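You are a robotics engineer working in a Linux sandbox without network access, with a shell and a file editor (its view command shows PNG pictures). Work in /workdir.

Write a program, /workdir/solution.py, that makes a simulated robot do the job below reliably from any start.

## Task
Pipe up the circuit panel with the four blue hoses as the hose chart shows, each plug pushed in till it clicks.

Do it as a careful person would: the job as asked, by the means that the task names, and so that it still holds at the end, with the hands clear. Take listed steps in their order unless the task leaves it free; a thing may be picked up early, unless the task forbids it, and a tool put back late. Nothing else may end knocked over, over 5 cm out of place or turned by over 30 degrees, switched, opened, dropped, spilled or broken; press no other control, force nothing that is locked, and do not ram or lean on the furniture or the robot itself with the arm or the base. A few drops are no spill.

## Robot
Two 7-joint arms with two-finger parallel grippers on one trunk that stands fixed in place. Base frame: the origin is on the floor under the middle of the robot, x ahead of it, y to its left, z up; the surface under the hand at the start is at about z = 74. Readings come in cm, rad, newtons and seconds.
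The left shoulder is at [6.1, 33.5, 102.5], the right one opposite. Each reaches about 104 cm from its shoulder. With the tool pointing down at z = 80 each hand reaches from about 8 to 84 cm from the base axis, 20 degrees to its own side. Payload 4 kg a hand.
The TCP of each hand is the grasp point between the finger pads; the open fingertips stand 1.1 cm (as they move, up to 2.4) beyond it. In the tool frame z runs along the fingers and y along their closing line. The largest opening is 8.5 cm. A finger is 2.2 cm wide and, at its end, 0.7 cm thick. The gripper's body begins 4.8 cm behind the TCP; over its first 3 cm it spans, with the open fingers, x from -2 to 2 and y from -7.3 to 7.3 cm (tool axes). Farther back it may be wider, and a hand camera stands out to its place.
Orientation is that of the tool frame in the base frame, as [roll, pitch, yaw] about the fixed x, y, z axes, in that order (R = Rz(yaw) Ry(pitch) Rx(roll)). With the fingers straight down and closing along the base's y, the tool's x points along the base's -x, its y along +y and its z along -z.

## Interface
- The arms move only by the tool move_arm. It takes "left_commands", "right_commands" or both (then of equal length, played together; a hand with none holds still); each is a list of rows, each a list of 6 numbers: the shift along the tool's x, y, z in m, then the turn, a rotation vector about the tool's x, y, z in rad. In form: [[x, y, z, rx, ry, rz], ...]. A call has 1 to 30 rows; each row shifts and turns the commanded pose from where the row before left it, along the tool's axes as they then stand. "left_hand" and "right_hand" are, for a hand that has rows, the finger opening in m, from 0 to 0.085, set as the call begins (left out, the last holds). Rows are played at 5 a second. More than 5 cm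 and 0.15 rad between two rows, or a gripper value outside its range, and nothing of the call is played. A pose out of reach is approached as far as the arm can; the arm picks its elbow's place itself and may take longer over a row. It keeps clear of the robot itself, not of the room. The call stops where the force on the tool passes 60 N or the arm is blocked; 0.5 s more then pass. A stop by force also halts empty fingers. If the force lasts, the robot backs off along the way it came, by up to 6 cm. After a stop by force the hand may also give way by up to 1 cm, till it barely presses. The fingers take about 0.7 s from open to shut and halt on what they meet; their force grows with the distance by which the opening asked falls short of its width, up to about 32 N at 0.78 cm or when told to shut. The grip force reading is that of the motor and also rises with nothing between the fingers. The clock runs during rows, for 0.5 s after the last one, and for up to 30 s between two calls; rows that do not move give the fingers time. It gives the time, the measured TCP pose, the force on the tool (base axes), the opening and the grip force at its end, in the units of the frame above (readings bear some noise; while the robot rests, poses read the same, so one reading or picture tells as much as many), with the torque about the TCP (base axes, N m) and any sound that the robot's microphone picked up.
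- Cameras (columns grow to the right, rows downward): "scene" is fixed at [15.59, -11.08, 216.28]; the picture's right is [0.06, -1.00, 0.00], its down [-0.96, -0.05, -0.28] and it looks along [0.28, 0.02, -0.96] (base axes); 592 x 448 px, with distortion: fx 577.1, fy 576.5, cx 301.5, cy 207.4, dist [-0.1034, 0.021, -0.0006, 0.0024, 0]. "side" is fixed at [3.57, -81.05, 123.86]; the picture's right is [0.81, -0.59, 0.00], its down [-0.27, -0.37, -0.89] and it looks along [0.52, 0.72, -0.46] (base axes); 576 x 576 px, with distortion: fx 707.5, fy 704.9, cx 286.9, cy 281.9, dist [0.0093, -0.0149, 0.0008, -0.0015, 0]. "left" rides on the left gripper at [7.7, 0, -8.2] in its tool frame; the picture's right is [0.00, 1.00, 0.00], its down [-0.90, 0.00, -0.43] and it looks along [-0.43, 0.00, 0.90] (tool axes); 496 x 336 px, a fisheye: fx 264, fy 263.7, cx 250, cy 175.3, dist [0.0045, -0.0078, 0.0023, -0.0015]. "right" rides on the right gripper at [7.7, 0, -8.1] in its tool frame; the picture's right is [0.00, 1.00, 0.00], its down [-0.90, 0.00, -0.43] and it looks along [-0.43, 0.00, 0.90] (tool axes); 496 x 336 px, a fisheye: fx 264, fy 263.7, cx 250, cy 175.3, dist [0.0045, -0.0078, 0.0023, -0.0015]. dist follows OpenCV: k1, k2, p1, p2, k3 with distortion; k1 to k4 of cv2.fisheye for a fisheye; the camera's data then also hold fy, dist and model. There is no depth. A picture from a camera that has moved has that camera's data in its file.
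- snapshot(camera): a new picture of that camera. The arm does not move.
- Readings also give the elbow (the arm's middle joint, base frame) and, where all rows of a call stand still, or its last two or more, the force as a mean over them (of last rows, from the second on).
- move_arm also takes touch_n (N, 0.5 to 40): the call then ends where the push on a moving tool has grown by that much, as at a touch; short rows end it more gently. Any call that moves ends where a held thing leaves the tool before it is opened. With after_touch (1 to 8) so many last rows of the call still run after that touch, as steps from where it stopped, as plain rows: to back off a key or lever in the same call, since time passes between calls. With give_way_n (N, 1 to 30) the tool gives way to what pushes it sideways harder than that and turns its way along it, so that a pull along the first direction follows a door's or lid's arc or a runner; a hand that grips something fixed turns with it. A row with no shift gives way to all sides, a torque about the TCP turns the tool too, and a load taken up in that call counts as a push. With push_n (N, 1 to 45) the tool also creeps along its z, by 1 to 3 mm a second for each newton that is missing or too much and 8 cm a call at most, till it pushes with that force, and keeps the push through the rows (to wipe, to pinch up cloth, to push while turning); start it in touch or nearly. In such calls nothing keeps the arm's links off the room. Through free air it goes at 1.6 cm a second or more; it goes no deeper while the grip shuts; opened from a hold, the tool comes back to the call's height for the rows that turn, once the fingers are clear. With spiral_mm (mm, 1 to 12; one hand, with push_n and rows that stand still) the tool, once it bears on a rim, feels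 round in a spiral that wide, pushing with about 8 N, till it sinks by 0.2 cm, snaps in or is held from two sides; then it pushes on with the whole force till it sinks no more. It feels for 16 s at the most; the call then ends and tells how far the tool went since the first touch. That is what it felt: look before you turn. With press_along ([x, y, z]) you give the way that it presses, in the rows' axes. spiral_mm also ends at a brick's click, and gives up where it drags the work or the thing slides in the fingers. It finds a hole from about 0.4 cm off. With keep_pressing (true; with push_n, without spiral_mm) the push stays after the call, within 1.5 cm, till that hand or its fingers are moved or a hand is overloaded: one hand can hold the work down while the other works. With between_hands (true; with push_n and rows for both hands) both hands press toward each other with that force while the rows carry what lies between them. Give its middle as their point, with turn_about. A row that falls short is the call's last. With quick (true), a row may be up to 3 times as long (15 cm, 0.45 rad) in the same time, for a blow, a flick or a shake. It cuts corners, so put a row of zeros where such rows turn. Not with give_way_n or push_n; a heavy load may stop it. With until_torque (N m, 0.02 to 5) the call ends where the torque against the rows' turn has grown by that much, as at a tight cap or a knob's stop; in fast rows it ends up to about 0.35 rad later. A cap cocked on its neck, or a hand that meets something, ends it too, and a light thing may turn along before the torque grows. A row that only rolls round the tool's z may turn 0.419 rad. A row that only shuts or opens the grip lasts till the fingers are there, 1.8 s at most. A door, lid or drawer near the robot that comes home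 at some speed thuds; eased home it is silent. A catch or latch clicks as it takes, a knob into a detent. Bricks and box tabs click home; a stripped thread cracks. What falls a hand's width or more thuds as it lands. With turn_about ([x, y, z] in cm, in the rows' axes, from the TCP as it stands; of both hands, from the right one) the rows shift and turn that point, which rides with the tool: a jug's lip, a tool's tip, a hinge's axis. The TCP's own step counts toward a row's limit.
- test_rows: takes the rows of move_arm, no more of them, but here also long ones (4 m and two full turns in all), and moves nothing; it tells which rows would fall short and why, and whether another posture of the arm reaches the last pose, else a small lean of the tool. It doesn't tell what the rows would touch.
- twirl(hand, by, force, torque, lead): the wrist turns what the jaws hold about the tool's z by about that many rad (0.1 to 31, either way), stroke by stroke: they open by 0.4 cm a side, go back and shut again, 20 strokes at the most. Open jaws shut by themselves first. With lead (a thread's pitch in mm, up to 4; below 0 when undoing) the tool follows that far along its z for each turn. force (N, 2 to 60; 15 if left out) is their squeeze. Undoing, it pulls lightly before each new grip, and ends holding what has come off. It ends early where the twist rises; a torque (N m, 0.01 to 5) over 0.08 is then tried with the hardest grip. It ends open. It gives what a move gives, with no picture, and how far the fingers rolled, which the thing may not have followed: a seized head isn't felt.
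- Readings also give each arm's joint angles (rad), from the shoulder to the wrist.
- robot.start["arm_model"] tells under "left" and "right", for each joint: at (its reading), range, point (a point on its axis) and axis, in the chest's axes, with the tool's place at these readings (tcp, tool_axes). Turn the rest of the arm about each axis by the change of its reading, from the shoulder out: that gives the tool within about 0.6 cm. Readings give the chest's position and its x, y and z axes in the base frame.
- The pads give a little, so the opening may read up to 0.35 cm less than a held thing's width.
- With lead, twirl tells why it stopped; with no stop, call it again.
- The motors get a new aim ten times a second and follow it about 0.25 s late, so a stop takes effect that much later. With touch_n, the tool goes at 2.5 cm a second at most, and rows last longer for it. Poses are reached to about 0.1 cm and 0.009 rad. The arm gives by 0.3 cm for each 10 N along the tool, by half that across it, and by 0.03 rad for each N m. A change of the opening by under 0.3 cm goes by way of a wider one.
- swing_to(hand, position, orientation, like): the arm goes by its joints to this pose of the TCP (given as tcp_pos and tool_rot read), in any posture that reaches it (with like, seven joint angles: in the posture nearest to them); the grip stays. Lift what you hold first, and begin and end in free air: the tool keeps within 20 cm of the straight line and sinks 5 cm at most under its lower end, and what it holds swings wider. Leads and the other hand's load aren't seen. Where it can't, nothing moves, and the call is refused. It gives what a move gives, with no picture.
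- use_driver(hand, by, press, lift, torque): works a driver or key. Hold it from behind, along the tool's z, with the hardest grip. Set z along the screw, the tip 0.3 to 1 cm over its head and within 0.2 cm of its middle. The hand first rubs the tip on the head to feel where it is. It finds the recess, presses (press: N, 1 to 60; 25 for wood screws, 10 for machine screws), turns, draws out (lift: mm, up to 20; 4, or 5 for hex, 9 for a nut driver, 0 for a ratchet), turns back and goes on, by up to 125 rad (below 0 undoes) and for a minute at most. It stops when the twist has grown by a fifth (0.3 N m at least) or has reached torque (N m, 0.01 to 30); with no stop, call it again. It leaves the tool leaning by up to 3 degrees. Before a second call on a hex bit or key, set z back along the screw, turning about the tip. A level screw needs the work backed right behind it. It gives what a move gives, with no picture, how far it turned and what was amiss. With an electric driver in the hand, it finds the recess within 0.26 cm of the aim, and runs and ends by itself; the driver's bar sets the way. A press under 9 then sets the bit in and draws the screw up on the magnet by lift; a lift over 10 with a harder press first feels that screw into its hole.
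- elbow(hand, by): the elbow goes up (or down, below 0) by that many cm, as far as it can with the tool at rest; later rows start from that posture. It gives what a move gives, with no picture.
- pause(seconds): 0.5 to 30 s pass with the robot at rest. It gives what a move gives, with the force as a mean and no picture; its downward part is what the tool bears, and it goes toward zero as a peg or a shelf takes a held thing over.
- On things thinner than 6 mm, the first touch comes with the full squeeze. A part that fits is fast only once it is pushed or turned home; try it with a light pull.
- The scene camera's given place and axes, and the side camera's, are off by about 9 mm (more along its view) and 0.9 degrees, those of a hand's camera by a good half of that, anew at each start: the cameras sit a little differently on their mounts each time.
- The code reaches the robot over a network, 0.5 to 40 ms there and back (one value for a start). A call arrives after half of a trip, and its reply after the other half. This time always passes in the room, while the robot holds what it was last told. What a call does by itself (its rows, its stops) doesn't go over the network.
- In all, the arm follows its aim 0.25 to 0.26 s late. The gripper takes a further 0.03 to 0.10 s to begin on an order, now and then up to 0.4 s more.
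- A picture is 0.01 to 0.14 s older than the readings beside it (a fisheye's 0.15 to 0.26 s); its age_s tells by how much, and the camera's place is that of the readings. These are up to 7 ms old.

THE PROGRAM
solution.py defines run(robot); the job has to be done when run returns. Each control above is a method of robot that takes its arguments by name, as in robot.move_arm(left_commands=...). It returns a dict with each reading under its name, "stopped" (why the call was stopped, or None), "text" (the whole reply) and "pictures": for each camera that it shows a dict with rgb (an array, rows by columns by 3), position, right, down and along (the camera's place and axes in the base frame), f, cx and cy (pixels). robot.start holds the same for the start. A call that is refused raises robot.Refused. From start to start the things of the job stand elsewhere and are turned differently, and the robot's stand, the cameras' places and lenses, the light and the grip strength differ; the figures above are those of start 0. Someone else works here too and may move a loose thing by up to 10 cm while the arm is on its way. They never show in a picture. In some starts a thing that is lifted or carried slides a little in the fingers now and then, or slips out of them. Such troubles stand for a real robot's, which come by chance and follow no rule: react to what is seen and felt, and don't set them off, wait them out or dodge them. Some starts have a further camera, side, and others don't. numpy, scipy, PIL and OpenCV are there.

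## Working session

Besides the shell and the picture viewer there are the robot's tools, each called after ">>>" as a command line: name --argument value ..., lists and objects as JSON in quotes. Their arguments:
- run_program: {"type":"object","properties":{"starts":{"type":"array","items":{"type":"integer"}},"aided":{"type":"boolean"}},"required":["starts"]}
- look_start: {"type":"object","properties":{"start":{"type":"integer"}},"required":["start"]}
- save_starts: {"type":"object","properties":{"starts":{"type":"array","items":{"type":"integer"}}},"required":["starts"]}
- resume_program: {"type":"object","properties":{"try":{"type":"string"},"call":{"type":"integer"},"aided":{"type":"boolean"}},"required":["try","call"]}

Start 0 reads:
time_s: 0.0
left_tcp_pos: [43.53, 14.75, 110.65]
left_tool_rot: [-3.141, 0.0, -3.142]
left_ft_force: [-0.5, -0.2, -0.4]
left_moment: [0.0, 0.03, -0.01]
left_width: 8.54
left_grip_force: 0.1
left_joint angles: [0.106, 0.284, -0.478, 1.361, 0.131, 1.525, 2.566]
left_elbow: [17.35, 32.56, 142.87]
right_tcp_pos: [48.37, -24.79, 104.96]
right_tool_rot: [-3.141, 0.0, 3.141]
right_ft_force: [-1.1, 0.1, -0.4]
right_moment: [-0.03, -0.03, 0.0]
right_width: 8.55
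right_grip_force: 0.0
right_joint angles: [-0.55, 0.592, -1.278, 1.461, 0.564, 1.501, 2.426]
right_elbow: [25.32, -45.87, 137.65]
chest position: [-0.0, -0.01, 102.48]
chest axes: [[1.0, 0.0004, 0.0], [-0.0004, 1.0, 0.0], [0.0, 0.0, 1.0]]
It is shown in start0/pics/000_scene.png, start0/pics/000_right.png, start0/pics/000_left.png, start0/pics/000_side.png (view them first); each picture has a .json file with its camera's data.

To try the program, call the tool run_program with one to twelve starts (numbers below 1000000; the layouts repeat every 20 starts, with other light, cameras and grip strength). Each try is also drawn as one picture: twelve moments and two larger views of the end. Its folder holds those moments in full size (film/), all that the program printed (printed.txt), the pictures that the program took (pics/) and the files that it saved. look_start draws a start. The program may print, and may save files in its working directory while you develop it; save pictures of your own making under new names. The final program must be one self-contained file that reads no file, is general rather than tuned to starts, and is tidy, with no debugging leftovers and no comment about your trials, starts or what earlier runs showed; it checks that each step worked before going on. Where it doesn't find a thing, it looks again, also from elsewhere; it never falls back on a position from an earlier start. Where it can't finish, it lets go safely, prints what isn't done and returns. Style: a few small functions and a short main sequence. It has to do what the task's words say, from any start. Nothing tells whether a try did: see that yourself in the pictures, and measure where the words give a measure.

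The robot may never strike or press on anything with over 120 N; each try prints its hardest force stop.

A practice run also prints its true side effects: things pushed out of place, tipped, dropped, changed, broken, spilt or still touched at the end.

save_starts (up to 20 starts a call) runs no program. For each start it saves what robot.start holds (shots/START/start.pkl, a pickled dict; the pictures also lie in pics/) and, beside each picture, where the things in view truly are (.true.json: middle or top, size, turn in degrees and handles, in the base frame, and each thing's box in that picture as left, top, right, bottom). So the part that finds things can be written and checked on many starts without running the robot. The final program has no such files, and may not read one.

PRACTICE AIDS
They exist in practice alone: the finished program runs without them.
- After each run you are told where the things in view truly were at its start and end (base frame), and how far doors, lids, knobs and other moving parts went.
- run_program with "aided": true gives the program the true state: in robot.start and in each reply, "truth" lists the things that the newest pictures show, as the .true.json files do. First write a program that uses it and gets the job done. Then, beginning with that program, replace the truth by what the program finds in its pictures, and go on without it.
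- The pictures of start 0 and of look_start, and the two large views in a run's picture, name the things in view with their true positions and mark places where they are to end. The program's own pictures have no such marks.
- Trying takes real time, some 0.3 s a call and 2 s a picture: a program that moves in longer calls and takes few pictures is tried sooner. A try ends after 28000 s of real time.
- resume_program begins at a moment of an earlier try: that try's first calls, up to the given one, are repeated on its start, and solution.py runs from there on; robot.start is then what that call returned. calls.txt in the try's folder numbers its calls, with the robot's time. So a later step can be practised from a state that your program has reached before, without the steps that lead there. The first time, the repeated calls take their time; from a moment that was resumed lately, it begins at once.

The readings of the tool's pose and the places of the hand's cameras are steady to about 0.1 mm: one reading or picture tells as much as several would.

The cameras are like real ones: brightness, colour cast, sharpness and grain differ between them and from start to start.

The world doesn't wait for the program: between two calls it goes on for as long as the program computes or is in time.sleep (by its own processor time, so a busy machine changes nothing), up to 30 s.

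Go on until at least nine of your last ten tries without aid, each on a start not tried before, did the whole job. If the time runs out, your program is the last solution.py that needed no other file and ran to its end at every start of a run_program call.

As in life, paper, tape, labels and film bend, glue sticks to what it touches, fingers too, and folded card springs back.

```bash
cd /workdir; ls -laR . | head -50; for f in start0/pics/*.json; do echo $f; cat $f; echo; done; nproc; python3 -V
```

```text
.:
total 16
drwxr-xr-x  4 agent agent 4096 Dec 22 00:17 .
drwxr-xr-x 22 root  root  4096 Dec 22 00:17 ..
drwxr-xr-x  2 agent agent 4096 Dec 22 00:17 pics
drwxr-xr-x  3 agent agent 4096 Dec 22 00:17 start0

./pics:
total 8
drwxr-xr-x 2 agent agent 4096 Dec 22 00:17 .
drwxr-xr-x 4 agent agent 4096 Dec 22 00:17 ..

./start0:
total 12
drwxr-xr-x 3 agent agent 4096 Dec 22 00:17 .
drwxr-xr-x 4 agent agent 4096 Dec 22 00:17 ..
drwxr-xr-x 2 agent agent 4096 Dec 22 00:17 pics

./start0/pics:
total 1256
drwxr-xr-x 2 agent agent   4096 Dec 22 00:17 .
drwxr-xr-x 3 agent agent   4096 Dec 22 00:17 ..
-rw-r--r-- 1 agent agent    269 Jan  1  1970 000_left.json
-rw-r--r-- 1 agent agent 222120 Jan  1  1970 000_left.png
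-rw-r--r-- 1 agent agent    270 Jan  1  1970 000_right.json
-rw-r--r-- 1 agent agent 237951 Jan  1  1970 000_right.png
-rw-r--r-- 1 agent agent    274 Jan  1  1970 000_scene.json
-rw-r--r-- 1 agent agent 359874 Jan  1  1970 000_scene.png
-rw-r--r-- 1 agent agent    274 Jan  1  1970 000_side.json
-rw-r--r-- 1 agent agent 433873 Jan  1  1970 000_side.png
start0/pics/000_left.json
{"position": [35.82, 14.77, 118.8], "right": [0.0003, 1.0, 0.0002], "down": [0.9029, -0.0004, 0.4297], "along": [0.4297, 0.0002, -0.9029], "f": 264.0, "cx": 250.0, "cy": 175.3, "fy": 263.7, "dist": [0.0045, -0.0078, 0.0023, -0.0015], "model": "fisheye", "age_s": 0.193}
start0/pics/000_right.json
{"position": [40.72, -24.82, 113.14], "right": [0.0008, 1.0, 0.0012], "down": [0.9027, -0.0012, 0.4304], "along": [0.4304, 0.0008, -0.9027], "f": 264.0, "cx": 250.0, "cy": 175.3, "fy": 263.7, "dist": [0.0045, -0.0078, 0.0023, -0.0015], "model": "fisheye", "age_s": 0.23}
start0/pics/000_scene.json
{"position": [15.59, -11.08, 216.28], "right": [0.0568, -0.9984, 0.0], "down": [-0.9596, -0.0546, -0.276], "along": [0.2756, 0.0157, -0.9612], "f": 577.1, "cx": 301.5, "cy": 207.4, "fy": 576.5, "dist": [-0.1034, 0.021, -0.0006, 0.0024, 0], "model": "radial", "age_s": 0.053}
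start0/pics/000_side.json
{"position": [3.57, -81.05, 123.86], "right": [0.8072, -0.5903, 0.0], "down": [-0.2714, -0.3712, -0.888], "along": [0.5242, 0.7168, -0.4598], "f": 707.5, "cx": 286.9, "cy": 281.9, "fy": 704.9, "dist": [0.0093, -0.0149, 0.0008, -0.0015, 0], "model": "radial", "age_s": 0.022}
2
Python 3.13.15
```

View /workdir/start0/pics/000_scene.png

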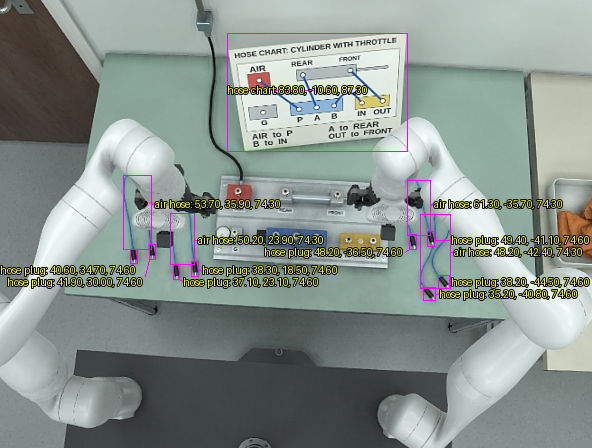

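View /workdir/start0/pics/000_right.png

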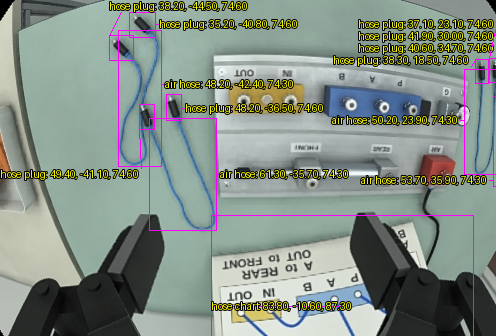

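View /workdir/start0/pics/000_left.png

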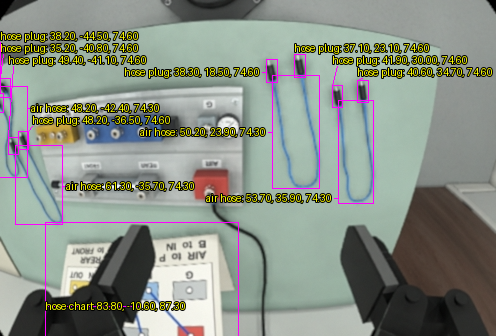

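View /workdir/start0/pics/000_side.png

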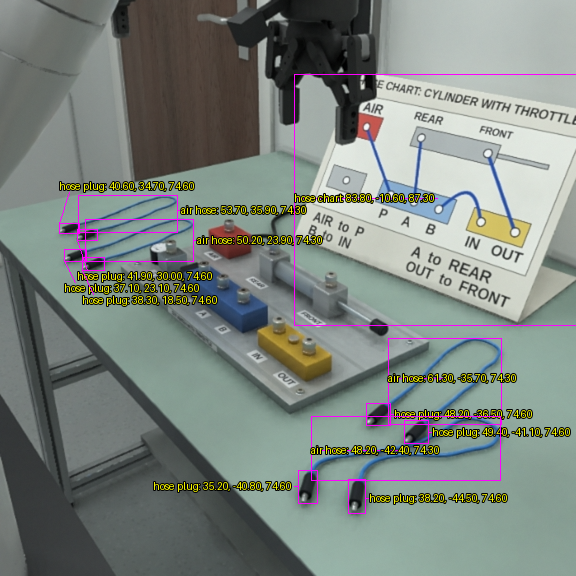

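>>> save_starts --starts '[0,1,2,3,4,5,6,7,8,9,10,11,12,13,14,15,16,17,18,19]'

```text
shots/0: start.pkl, pics/000_scene.true.json, pics/000_right.true.json, pics/000_left.true.json, pics/000_side.true.json
shots/1: start.pkl, pics/000_scene.true.json, pics/000_right.true.json, pics/000_left.true.json, pics/000_side.true.json
shots/2: start.pkl, pics/000_scene.true.json, pics/000_right.true.json, pics/000_left.true.json, pics/000_side.true.json
shots/3: start.pkl, pics/000_scene.true.json, pics/000_right.true.json, pics/000_left.true.json, pics/000_side.true.json
shots/4: start.pkl, pics/000_scene.true.json, pics/000_right.true.json, pics/000_left.true.json, pics/000_side.true.json
shots/5: start.pkl, pics/000_scene.true.json, pics/000_right.true.json, pics/000_left.true.json, pics/000_side.true.json
shots/6: start.pkl, pics/000_scene.true.json, pics/000_right.true.json, pics/000_left.true.json, pics/000_side.true.json
shots/7: start.pkl, pics/000_scene.true.json, pics/000_right.true.json, pics/000_left.true.json, pics/000_side.true.json
shots/8: start.pkl, pics/000_scene.true.json, pics/000_right.true.json, pics/000_left.true.json, pics/000_side.true.json
shots/9: start.pkl, pics/000_scene.true.json, pics/000_right.true.json, pics/000_left.true.json, pics/000_side.true.json
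shots/10: start.pkl, pics/000_scene.true.json, pics/000_right.true.json, pics/000_left.true.json, pics/000_side.true.json
shots/11: start.pkl, pics/000_scene.true.json, pics/000_right.true.json, pics/000_left.true.json, pics/000_side.true.json
shots/12: start.pkl, pics/000_scene.true.json, pics/000_right.true.json, pics/000_left.true.json, pics/000_side.true.json
shots/13: start.pkl, pics/000_scene.true.json, pics/000_right.true.json, pics/000_left.true.json, pics/000_side.true.json
shots/14: start.pkl, pics/000_scene.true.json, pics/000_right.true.json, pics/000_left.true.json, pics/000_side.true.json
shots/15: start.pkl, pics/000_scene.true.json, pics/000_right.true.json, pics/000_left.true.json, pics/000_side.true.json
shots/16: start.pkl, pics/000_scene.true.json, pics/000_right.true.json, pics/000_left.true.json, pics/000_side.true.json
shots/17: start.pkl, pics/000_scene.true.json, pics/000_right.true.json, pics/000_left.true.json, pics/000_side.true.json
shots/18: start.pkl, pics/000_scene.true.json, pics/000_right.true.json, pics/000_left.true.json, pics/000_side.true.json
shots/19: start.pkl, pics/000_scene.true.json, pics/000_right.true.json, pics/000_left.true.json, pics/000_side.true.json
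```

```bash
cd /workdir; ls -R shots/0; cat shots/0/pics/000_scene.true.json; echo; python3 -c "
import pickle
d=pickle.load(open('shots/0/start.pkl','rb'))
for k,v in d.items():
    if k=='pictures':
        for c,p in v.items():
            print(c,{kk:(vv if kk!='rgb' else vv.shape) for kk,vv in p.items()})
    else: print(k,repr(v))
"; pip list 2>/dev/null; free -g
```

```text
shots/0:
pics
start.pkl

shots/0/pics:
000_left.json
000_left.png
000_left.true.json
000_right.json
000_right.png
000_right.true.json
000_scene.json
000_scene.png
000_scene.true.json
000_side.json
000_side.png
000_side.true.json
{"time_s": 0.0, "things": [{"name": "air hose", "centre": [53.7, 35.9, 74.3], "corners": [[42.5, 35.2, 74.6], [43.8, 30.6, 74.6], [63.0, 36.5, 74.2], [62.2, 39.9, 74.2]], "top_z": 74.7, "box": [123, 175, 151, 249]}, {"name": "hose plug", "centre": [40.6, 34.7, 74.6], "size": [1.3, 1.3, 3.6], "yaw": -74.0, "tilt": 90, "foot_top_z": [74.0, 75.3], "box": [130, 249, 137, 263]}, {"name": "hose plug", "centre": [41.9, 30.0, 74.6], "size": [1.3, 1.3, 3.6], "yaw": -74.0, "tilt": 90, "foot_top_z": [74.0, 75.3], "box": [149, 244, 155, 259]}, {"name": "air hose", "centre": [50.2, 23.9, 74.3], "corners": [[39.0, 23.6, 74.6], [40.2, 18.9, 74.6], [59.5, 24.2, 74.2], [58.9, 27.7, 74.2]], "top_z": 74.7, "box": [170, 213, 194, 264]}, {"name": "hose plug", "centre": [37.1, 23.1, 74.6], "size": [1.3, 1.3, 3.6], "yaw": -76.0, "tilt": 90, "foot_top_z": [74.0, 75.3], "box": [173, 264, 179, 279]}, {"name": "hose plug", "centre": [38.3, 18.5, 74.6], "size": [1.3, 1.3, 3.6], "yaw": -76.0, "tilt": 90, "foot_top_z": [74.0, 75.3], "box": [191, 261, 198, 276]}, {"name": "air hose", "centre": [61.3, -35.7, 74.3], "corners": [[50.1, -36.0, 74.6], [51.3, -40.6, 74.6], [70.7, -35.4, 74.2], [70.0, -31.9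, 74.2]], "top_z": 74.7, "box": [407, 180, 430, 235]}, {"name": "hose plug", "centre": [48.2, -36.5, 74.6], "size": [1.3, 1.3, 3.6], "yaw": -76.0, "tilt": 90, "foot_top_z": [74.0, 75.3], "box": [409, 234, 416, 249]}, {"name": "hose plug", "centre": [49.4, -41.1, 74.6], "size": [1.3, 1.3, 3.6], "yaw": -76.0, "tilt": 90, "foot_top_z": [74.0, 75.3], "box": [427, 231, 434, 246]}, {"name": "air hose", "centre": [48.2, -42.4, 74.3], "corners": [[36.7, -39.5, 74.6], [57.0, -46.2, 74.2], [57.3, -43.1, 74.2], [37.4, -38.9, 74.6]], "top_z": 74.7, "box": [420, 214, 450, 288]}, {"name": "hose plug", "centre": [35.2, -40.8, 74.6], "size": [1.3, 1.3, 3.6], "yaw": -50.0, "tilt": 90, "foot_top_z": [74.0, 75.3], "box": [423, 287, 435, 300]}, {"name": "hose plug", "centre": [38.2, -44.5, 74.6], "size": [1.3, 1.3, 3.6], "yaw": -50.0, "tilt": 90, "foot_top_z": [74.0, 75.3], "box": [438, 275, 449, 288]}, {"name": "hose chart", "centre": [83.8, -10.6, 87.3], "size": [42.0, 19.3, 26.5], "yaw": -81.0, "tilt": 0, "foot_top_z": [74.0, 100.5], "box": [227, 33, 407, 151]}]}
stopped None
text 'time_s: 0.0\nleft_tcp_pos: [43.53, 14.75, 110.65]\nleft_tool_rot: [-3.141, 0.0, -3.142]\nleft_ft_force: [-0.5, -0.2, -0.4]\nleft_moment: [0.0, 0.03, -0.01]\nleft_width: 8.54\nleft_grip_force: 0.1\nleft_joint angles: [0.106, 0.284, -0.478, 1.361, 0.131, 1.525, 2.566]\nleft_elbow: [17.35, 32.56, 142.87]\nright_tcp_pos: [48.37, -24.79, 104.96]\nright_tool_rot: [-3.141, 0.0, 3.141]\nright_ft_force: [-1.1, 0.1, -0.4]\nright_moment: [-0.03, -0.03, 0.0]\nright_width: 8.55\nright_grip_force: 0.0\nright_joint angles: [-0.55, 0.592, -1.278, 1.461, 0.564, 1.501, 2.426]\nright_elbow: [25.32, -45.87, 137.65]\nchest position: [-0.0, -0.01, 102.48]\nchest axes: [[1.0, 0.0004, 0.0], [-0.0004, 1.0, 0.0], [0.0, 0.0, 1.0]]'
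time_s 0.0
left_tcp_pos [43.53, 14.75, 110.65]
left_tool_rot [-3.141, 0.0, -3.142]
left_ft_force [-0.5, -0.2, -0.4]
left_moment [0.0, 0.03, -0.01]
left_width 8.54
left_grip_force 0.1
left_joint angles [0.106, 0.284, -0.478, 1.361, 0.131, 1.525, 2.566]
left_elbow [17.35, 32.56, 142.87]
right_tcp_pos [48.37, -24.79, 104.96]
right_tool_rot [-3.141, 0.0, 3.141]
right_ft_force [-1.1, 0.1, -0.4]
right_moment [-0.03, -0.03, 0.0]
right_width 8.55
right_grip_force 0.0
right_joint angles [-0.55, 0.592, -1.278, 1.461, 0.564, 1.501, 2.426]
right_elbow [25.32, -45.87, 137.65]
chest position [-0.0, -0.01, 102.48]
chest axes [[1.0, 0.0004, 0.0], [-0.0004, 1.0, 0.0], [0.0, 0.0, 1.0]]
scene {'position': array([ 15.59, -11.08, 216.28]), 'right': array([ 0.0568, -0.9984,  0.    ]), 'down': array([-0.9596, -0.0546, -0.276 ]), 'along': array([ 0.2756,  0.0157, -0.9612]), 'f': 577.1, 'cx': 301.5, 'cy': 207.4, 'fy': 576.5, 'dist': array([-0.1034,  0.021 , -0.0006,  0.0024,  0.    ]), 'model': 'radial', 'age_s': 0.053, 'rgb': (448, 592, 3)}
right {'position': array([ 40.72, -24.82, 113.14]), 'right': array([8.0e-04, 1.0e+00, 1.2e-03]), 'down': array([ 0.9027, -0.0012,  0.4304]), 'along': array([ 4.304e-01,  8.000e-04, -9.027e-01]), 'f': 264.0, 'cx': 250.0, 'cy': 175.3, 'fy': 263.7, 'dist': array([ 0.0045, -0.0078,  0.0023, -0.0015]), 'model': 'fisheye', 'age_s': 0.23, 'rgb': (336, 496, 3)}
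left {'position': array([ 35.82,  14.77, 118.8 ]), 'right': array([3.e-04, 1.e+00, 2.e-04]), 'down': array([ 9.029e-01, -4.000e-04,  4.297e-01]), 'along': array([ 4.297e-01,  2.000e-04, -9.029e-01]), 'f': 264.0, 'cx': 250.0, 'cy': 175.3, 'fy': 263.7, 'dist': array([ 0.0045, -0.0078,  0.0023, -0.0015]), 'model': 'fisheye', 'age_s': 0.193, 'rgb': (336, 496, 3)}
side {'position': array([  3.57, -81.05, 123.86]), 'right': array([ 0.8072, -0.5903,  0.    ]), 'down': array([-0.2714, -0.3712, -0.888 ]), 'along': array([ 0.5242,  0.7168, -0.4598]), 'f': 707.5, 'cx': 286.9, 'cy': 281.9, 'fy': 704.9, 'dist': array([ 0.0093, -0.0149,  0.0008, -0.0015,  0.    ]), 'model': 'radial', 'age_s': 0.022, 'rgb': (576, 576, 3)}
arm_model {'left': {'at': [0.10681, 0.28536, -0.47892, 1.36136, 0.1302, 1.52612, 2.56633], 'range': [[-3.05433, 3.05433], [-2.19911, 2.19911], [-3.05433, 3.05433], [0.03491, 2.53073], [-3.05433, 3.05433], [-2.04204, 2.04204], [-3.05433, 3.05433]], 'point': [[6.0, 33.0, -12.84], [6.06, 33.53, 0.0], [12.01, 33.54, 20.19], [17.56, 32.37, 40.46], [34.7, 20.52, 39.61], [43.57, 14.75, 39.13], [43.56, 14.73, 22.39]], 'axis': [[0.0, 0.0, -1.0], [0.1067, 0.9943, 0.0], [0.2799, -0.03, 0.9596], [0.5343, 0.8353, -0.1297], [0.8384, -0.5432, -0.0448], [0.5438, 0.8392, -0.0001], [-0.0001, 0.0, -1.0]], 'slides': [False, False, False, False, False, False, False], 'tcp': [43.55, 14.73, 8.18], 'tool_axes': [[-1.0, -0.0004, 0.0001], [-0.0004, 1.0, 0.0], [-0.0001, 0.0, -1.0]]}, 'right': {'at': [-0.55065, 0.59132, -1.2781, 1.46154, 0.56461, 1.50029, 2.42566], 'range': [[-3.05433, 3.05433], [-2.19911, 2.19911], [-3.05433, 3.05433], [0.03491, 2.53073], [-3.05433, 3.05433], [-2.04204, 2.04204], [-3.05433, 3.05433]], 'point': [[6.0, -33.0, -12.84], [5.72, -33.46, 0.0], [15.38, -40.14, 17.47],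 [25.04, -45.85, 35.27], [40.39, -31.79, 34.16], [48.35, -24.84, 33.43], [48.36, -24.81, 16.68]], 'axis': [[0.0, 0.0, 1.0], [0.5232, 0.8522, 0.0], [-0.4751, 0.2917, -0.8302], [-0.5264, 0.6618, 0.5338], [-0.7527, -0.6547, 0.0694], [-0.6563, 0.7545, 0.0], [-0.0007, -0.0006, 1.0]], 'slides': [False, False, False, False, False, False, False], 'tcp': [48.37, -24.8, 2.48], 'tool_axes': [[-1.0, 0.0001, -0.0007], [0.0001, 1.0, 0.0006], [0.0007, 0.0006, -1.0]]}}
               total        used        free      shared  buff/cache   available
Mem:               3           0           3           0           0           3
Swap:              0           0           0
```

View /workdir/v/sc0.png

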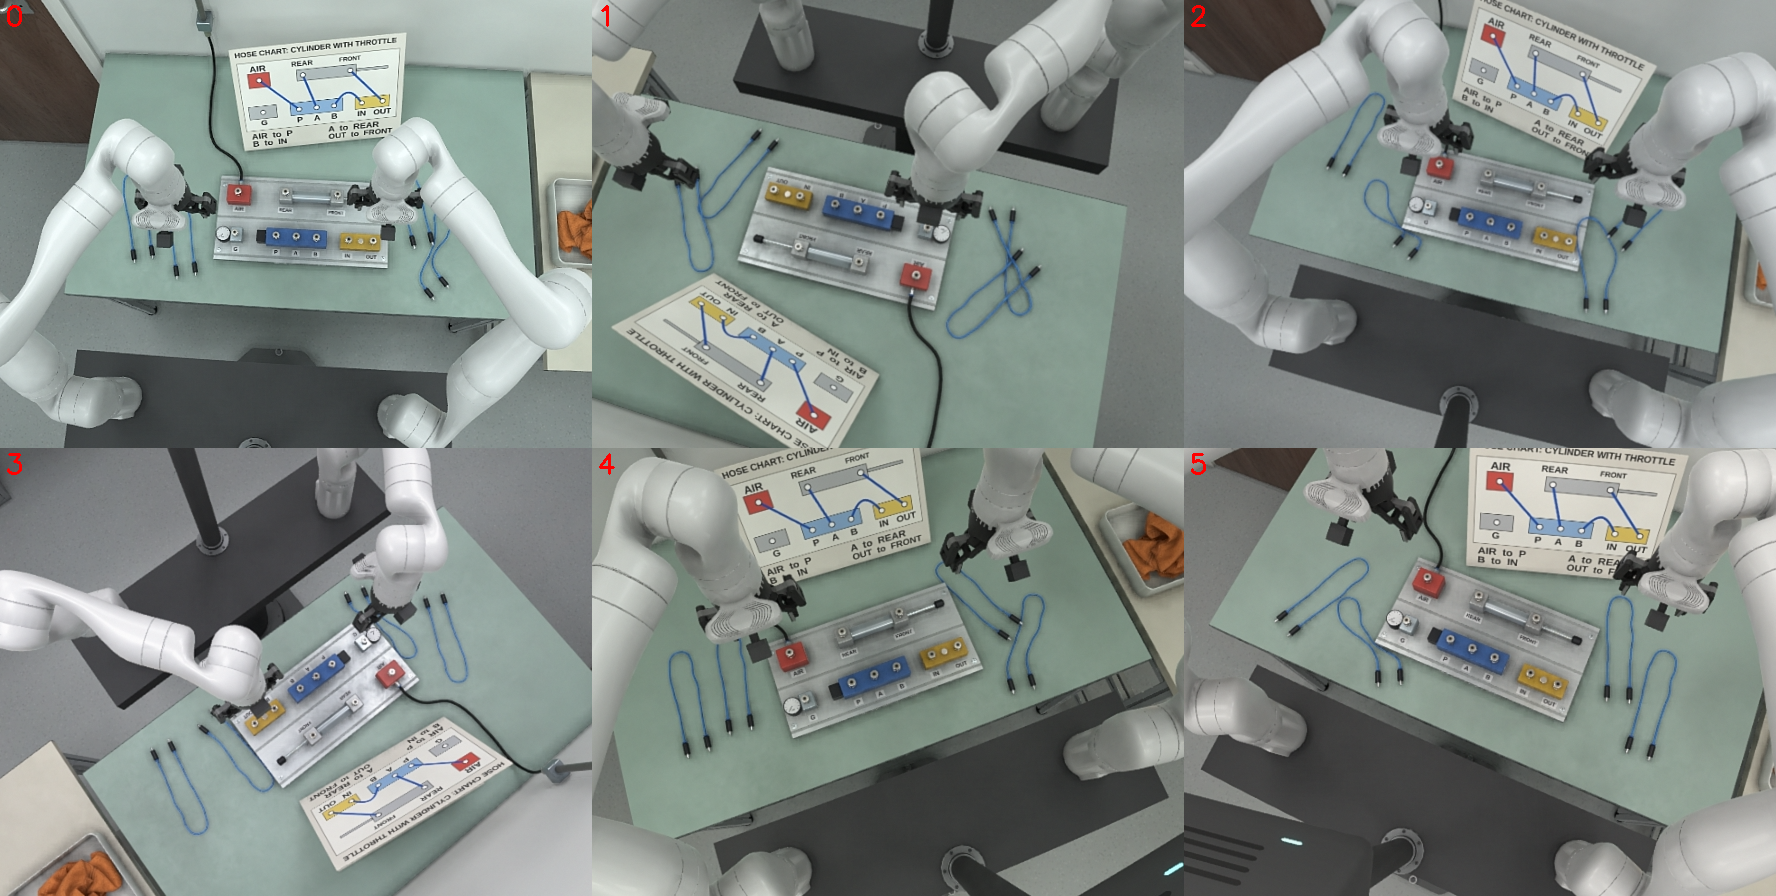

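View /workdir/v/sc1.png

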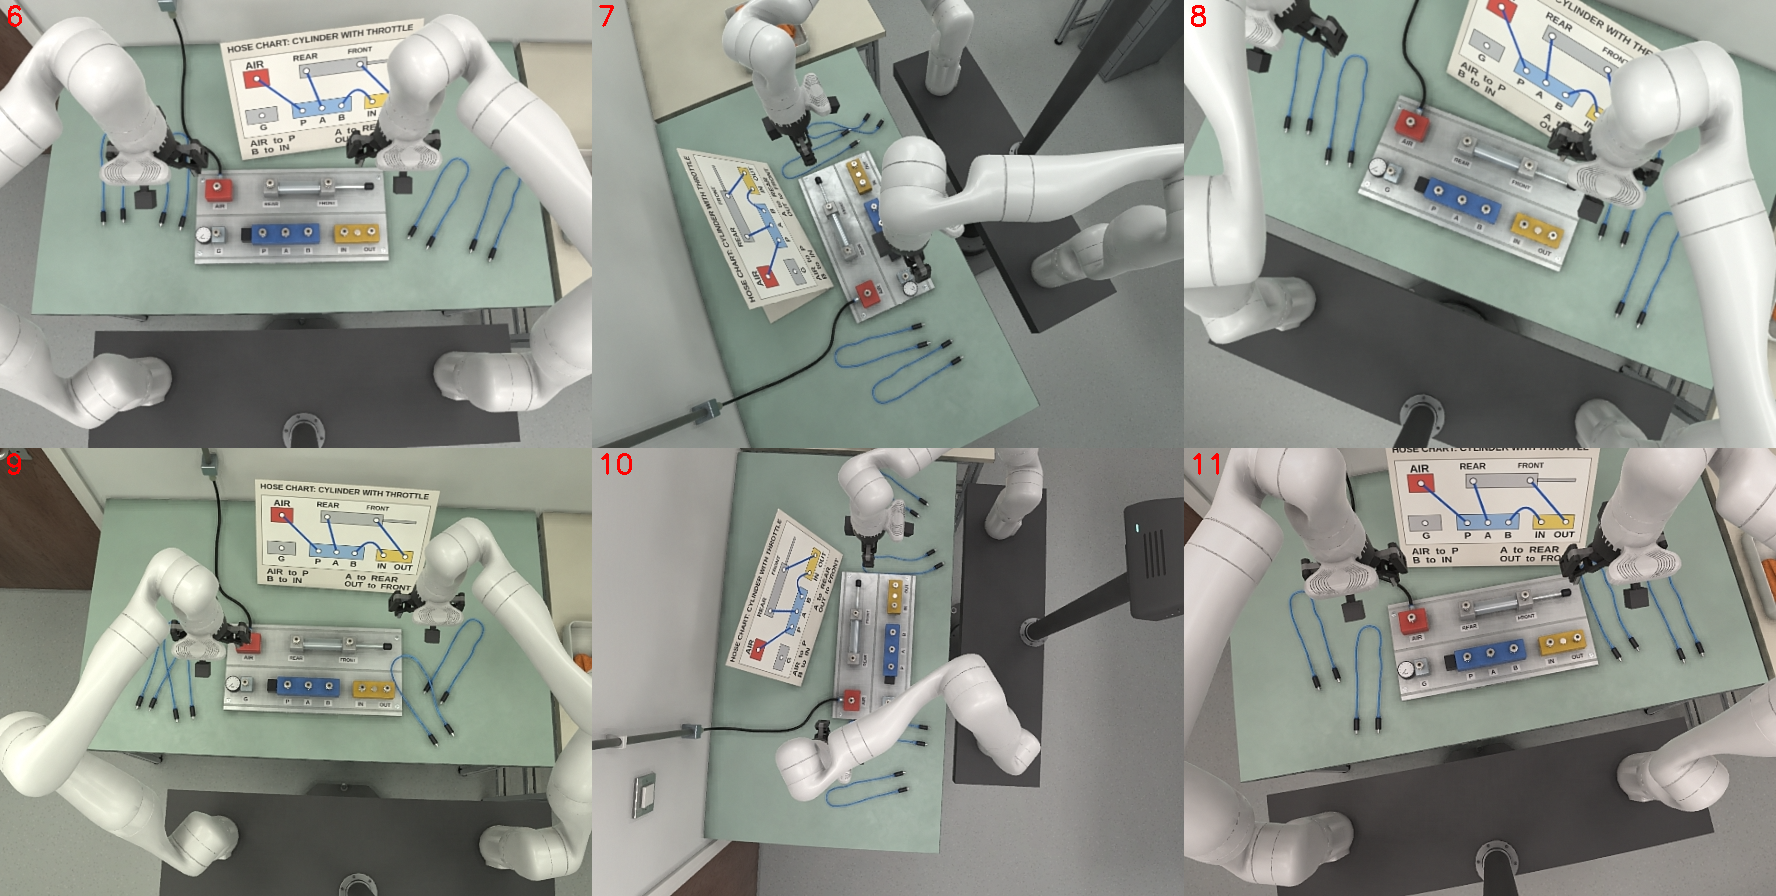

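View /workdir/v/sc2.png

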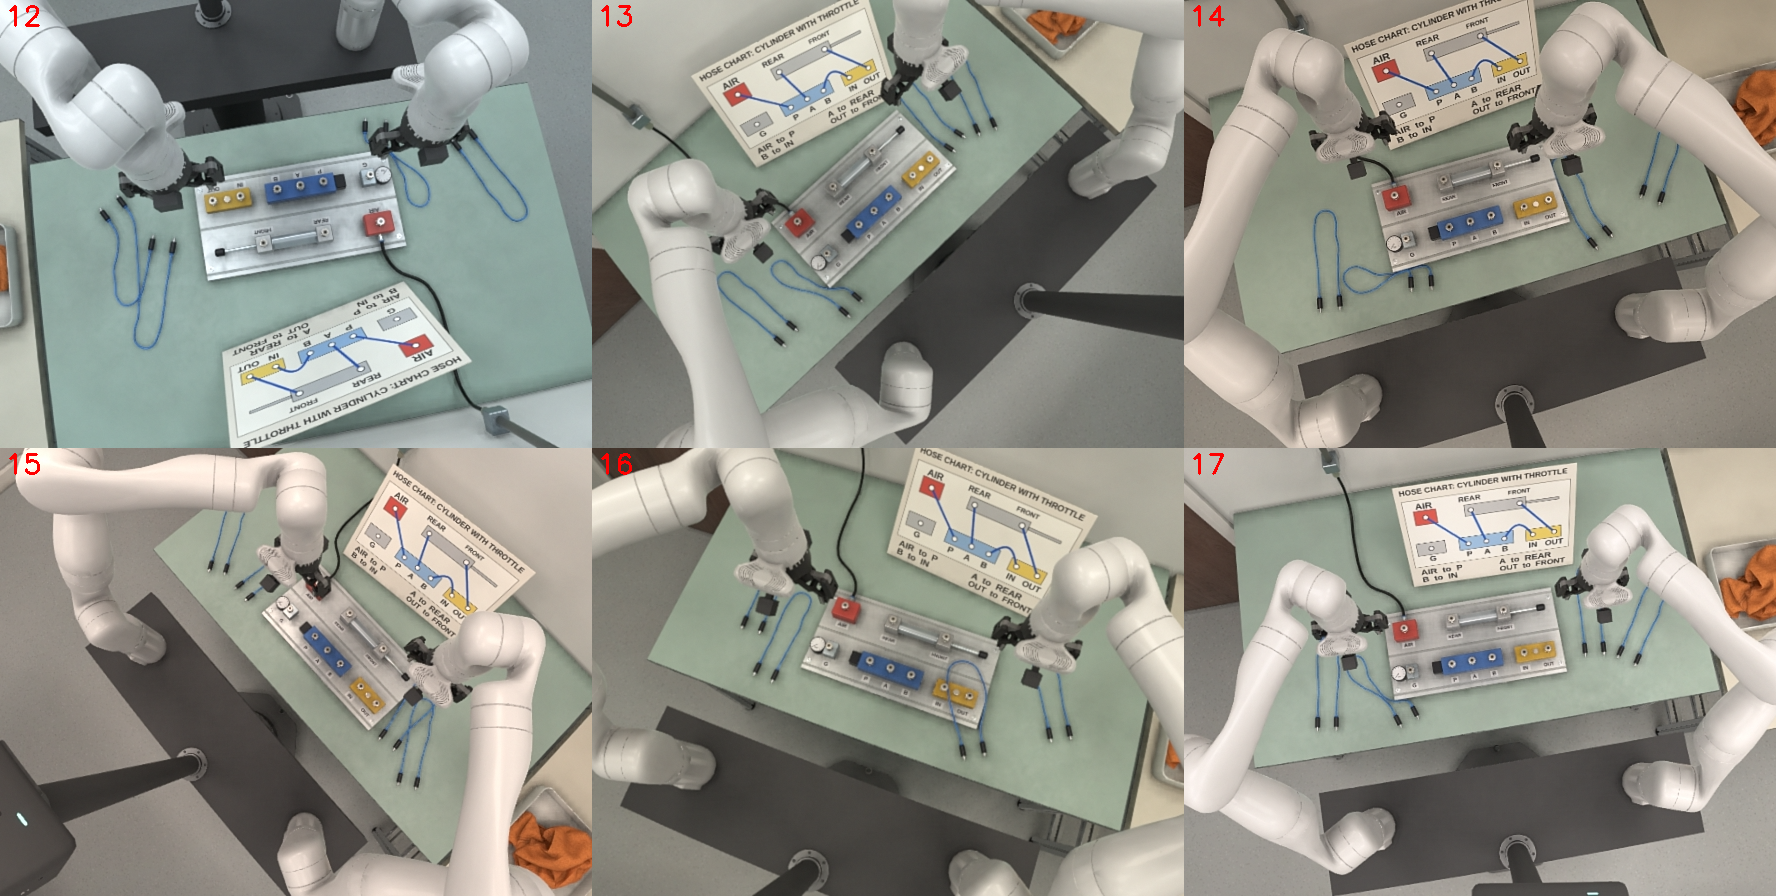

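```bash
cd /workdir; python3 -c "
import json,glob
for s in range(20):
    seen={}
    for f in sorted(glob.glob(f'shots/{s}/pics/*.true.json')):
        for t in json.load(open(f))['things']:
            seen[(t['name'],tuple(t['centre']))]=t
    print(s,' '.join(f\"({t['centre'][0]},{t['centre'][1]},{t['centre'][2]}|{t['yaw']:.0f},{t['tilt']})\" for t in seen.values() if t['name']=='hose plug'))
    print('    ',[(t['name'],t['centre'],t.get('yaw')) for t in seen.values() if t['name'] not in('hose plug','air hose')])
"
python3 -c "
import pickle,cv2,numpy as np
d=pickle.load(open('shots/0/start.pkl','rb'))
im=d['pictures']['side']['rgb'][180:530,40:520,::-1]
cv2.imwrite('v/a.png',cv2.resize(im,None,fx=3,fy=3,interpolation=cv2.INTER_CUBIC))
im=d['pictures']['right']['rgb'][:,:,::-1]
cv2.imwrite('v/b.png',cv2.resize(im,None,fx=3,fy=3,interpolation=cv2.INTER_CUBIC))
"
```

```text
0 (40.6,34.7,74.6|-74,90) (41.9,30.0,74.6|-74,90) (37.1,23.1,74.6|-76,90) (38.3,18.5,74.6|-76,90) (48.2,-36.5,74.6|-76,90) (49.4,-41.1,74.6|-76,90) (35.2,-40.8,74.6|-50,90) (38.2,-44.5,74.6|-50,90)
     [('hose chart', [83.8, -10.6, 87.3], -81.0)]
1 (44.8,33.5,74.7|-124,89) (42.0,29.2,74.7|-119,89) (33.5,26.3,74.6|95,90) (34.4,21.8,74.6|120,90) (30.3,-30.7,74.6|-113,90) (28.8,-35.4,74.6|-113,90) (41.4,-46.2,74.7|-66,88) (44.0,-50.3,74.6|-59,90)
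     [('hose chart', [77.4, -16.8, 87.3], -106.0)]
2 (42.5,46.9,74.6|-100,90) (41.7,42.2,74.6|-100,90) (27.5,24.2,74.6|-116,90) (25.4,19.9,74.6|-116,90) (42.6,-26.5,74.7|-121,90) (40.1,-30.6,74.6|-121,90) (23.8,-23.8,74.6|-79,90) (24.7,-28.5,74.6|-79,90)
     [('hose chart', [72.8, -1.4, 87.3], -102.0)]
3 (45.4,38.7,74.6|-114,90) (43.5,34.3,74.6|-114,90) (31.1,23.2,74.6|-107,90) (29.7,18.6,74.6|-107,90) (33.1,-27.3,74.6|-74,90) (34.4,-31.9,74.6|-74,90) (32.9,-40.6,74.6|-100,90) (32.0,-45.4,74.6|-100,90)
     [('hose chart', [75.9, -4.3, 87.3], -98.0)]
4 (36.5,46.6,74.6|-91,90) (36.4,41.8,74.6|-91,90) (38.2,36.5,74.6|-97,90) (37.6,31.7,74.6|-97,90) (36.7,-27.9,74.6|-58,90) (39.2,-32.0,74.7|-58,90) (25.3,-24.4,74.6|-98,90) (24.6,-29.1,74.6|-98,90)
     [('hose chart', [75.4, -0.6, 87.3], -92.0)]
5 (28.1,46.7,74.6|-114,90) (26.2,42.3,74.6|-114,90) (24.1,19.8,74.6|-62,90) (26.4,15.5,74.6|-62,90) (40.6,-26.4,74.6|-72,90) (42.0,-30.9,74.6|-72,90) (32.1,-34.3,74.6|-87,90) (32.4,-39.1,74.6|-87,90)
     [('hose chart', [71.6, -3.8, 87.3], -72.0)]
6 (42.2,46.4,74.6|-84,90) (42.7,41.6,74.6|-84,90) (41.7,32.2,74.6|-101,90) (40.7,27.5,74.6|-101,90) (37.5,-25.8,74.6|-122,90) (35.0,-29.8,74.6|-122,90) (34.0,-39.8,74.6|-117,90) (31.9,-44.1,74.6|-117,90)
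     [('hose chart', [68.6, -6.0, 87.3], -82.0)]
7 (38.8,42.9,74.6|-85,90) (39.3,38.1,74.6|-85,90) (44.9,35.9,74.6|-98,90) (44.2,31.1,74.6|-98,90) (38.8,-24.1,74.6|-78,90) (39.8,-28.8,74.7|-78,90) (29.0,-27.3,74.6|-53,90) (31.9,-31.2,74.6|-53,90)
     [('hose chart', [72.3, -7.1, 87.3], -83.0)]
8 (38.9,49.0,74.6|-75,90) (40.2,44.3,74.6|-75,90) (35.8,38.0,74.6|-75,90) (37.1,33.3,74.6|-75,90) (42.0,-20.4,74.6|-88,90) (42.1,-25.2,74.6|-88,90) (28.3,-29.1,74.6|-94,90) (28.0,-33.9,74.6|-94,90)
     [('hose chart', [67.1, -0.5, 87.3], -101.0), ('light switch rocker', [88.5, 47.0, 114.3], None)]
9 (37.0,55.4,74.6|-105,90) (36.7,52.1,74.7|-109,89) (34.1,45.6,74.6|-74,90) (35.0,41.6,74.6|-79,90) (43.4,-16.4,74.6|-120,90) (41.0,-20.5,74.6|-120,90) (30.4,-17.9,74.6|-56,90) (33.1,-21.9,74.6|-56,90)
     [('hose chart', [78.7, 6.2, 87.3], -92.0)]
10 (31.2,48.7,74.6|-73,90) (32.6,44.1,74.6|-73,90) (26.6,35.1,74.6|-96,90) (26.1,30.3,74.6|-96,90) (24.0,-18.9,74.6|-57,90) (26.6,-22.9,74.6|-57,90) (32.3,-34.7,74.6|-123,90) (29.7,-38.7,74.6|-123,90)
     [('hose chart', [67.9, -2.3, 87.3], -104.0), ('light switch rocker', [88.5, 47.0, 114.3], None)]
11 (38.4,32.2,74.6|-77,90) (39.5,27.6,74.6|-77,90) (27.4,24.6,74.6|-98,90) (26.8,19.9,74.6|-98,90) (32.6,-34.8,74.6|-71,90) (34.1,-39.3,74.6|-71,90) (29.6,-49.2,74.6|-83,90) (30.2,-53.9,74.6|-83,90)
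     [('hose chart', [68.3, -13.1, 87.3], -100.0)]
12 (35.3,54.7,74.6|-65,90) (37.3,50.4,74.6|-65,90) (30.6,35.3,74.6|-103,90) (29.4,30.6,74.6|-103,90) (49.5,-16.5,74.6|-108,90) (48.0,-21.1,74.6|-108,90) (37.4,-27.0,74.6|-60,90) (39.9,-31.2,74.6|-60,90)
     []
13 (29.7,51.9,74.6|-82,90) (30.4,47.1,74.6|-82,90) (24.1,35.4,74.6|-84,90) (24.6,30.6,74.6|-84,90) (36.2,-12.8,74.6|-78,90) (37.2,-17.5,74.6|-78,90) (34.9,-21.6,74.6|-113,90) (33.0,-26.0,74.6|-113,90)
     [('hose chart', [71.3, 4.6, 87.3], -105.0)]
14 (28.3,37.8,74.6|-99,90) (27.6,33.1,74.6|-99,90) (27.3,15.6,74.6|-101,90) (26.3,10.9,74.6|-101,90) (24.4,-28.8,74.6|-68,90) (26.2,-33.3,74.6|-68,90) (33.3,-44.8,74.6|-127,90) (30.4,-48.7,74.6|-127,90)
     [('hose chart', [72.7, -7.5, 87.3], -84.0), ('light switch rocker', [88.5, 37.0, 114.3], None)]
15 (34.2,40.1,74.6|-54,90) (37.0,36.2,74.6|-54,90) (36.7,30.0,74.6|-92,90) (36.5,25.2,74.6|-92,90) (38.1,-28.4,74.6|-79,90) (39.1,-33.1,74.6|-79,90) (33.5,-40.0,74.6|-57,90) (36.1,-44.0,74.6|-57,90)
     [('hose chart', [78.1, -2.5, 87.3], -83.0)]
16 (41.9,37.2,74.6|-87,90) (42.2,32.4,74.6|-87,90) (32.0,29.1,74.6|-91,90) (31.9,24.3,74.6|-91,90) (30.1,-23.7,74.6|-62,90) (32.4,-27.9,74.6|-62,90) (40.6,-41.8,74.6|-64,90) (42.7,-46.1,74.6|-64,90)
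     [('hose chart', [79.5, -11.8, 87.3], -97.0)]
17 (33.3,44.3,74.6|-98,90) (32.6,39.6,74.6|-97,90) (30.6,23.9,74.6|-72,90) (32.1,19.3,74.6|-72,90) (40.9,-25.6,74.6|-96,90) (40.4,-30.4,74.6|-96,90) (38.7,-34.3,74.6|-125,90) (36.0,-38.2,74.6|-125,90)
     [('hose chart', [74.0, -6.2, 87.3], -91.0)]
18 (42.0,40.5,74.6|-89,90) (42.0,35.7,74.6|-89,90) (34.5,32.7,74.6|-93,90) (34.3,27.9,74.6|-93,90) (26.0,-17.5,74.6|-76,90) (27.1,-22.2,74.6|-76,90) (25.4,-28.3,74.6|-75,90) (26.6,-33.0,74.6|-75,90)
     [('hose chart', [68.5, 0.0, 87.3], -101.0)]
19 (43.7,51.7,74.6|-111,90) (42.0,47.2,74.6|-111,90) (32.1,43.6,74.6|-69,90) (33.8,39.1,74.6|-69,90) (36.7,-16.1,74.6|-114,90) (34.7,-20.5,74.6|-115,90) (30.2,-12.1,74.6|-114,90) (27.1,-16.0,74.6|-113,90)
     [('hose chart', [69.8, 1.8, 87.3], -100.0)]
```

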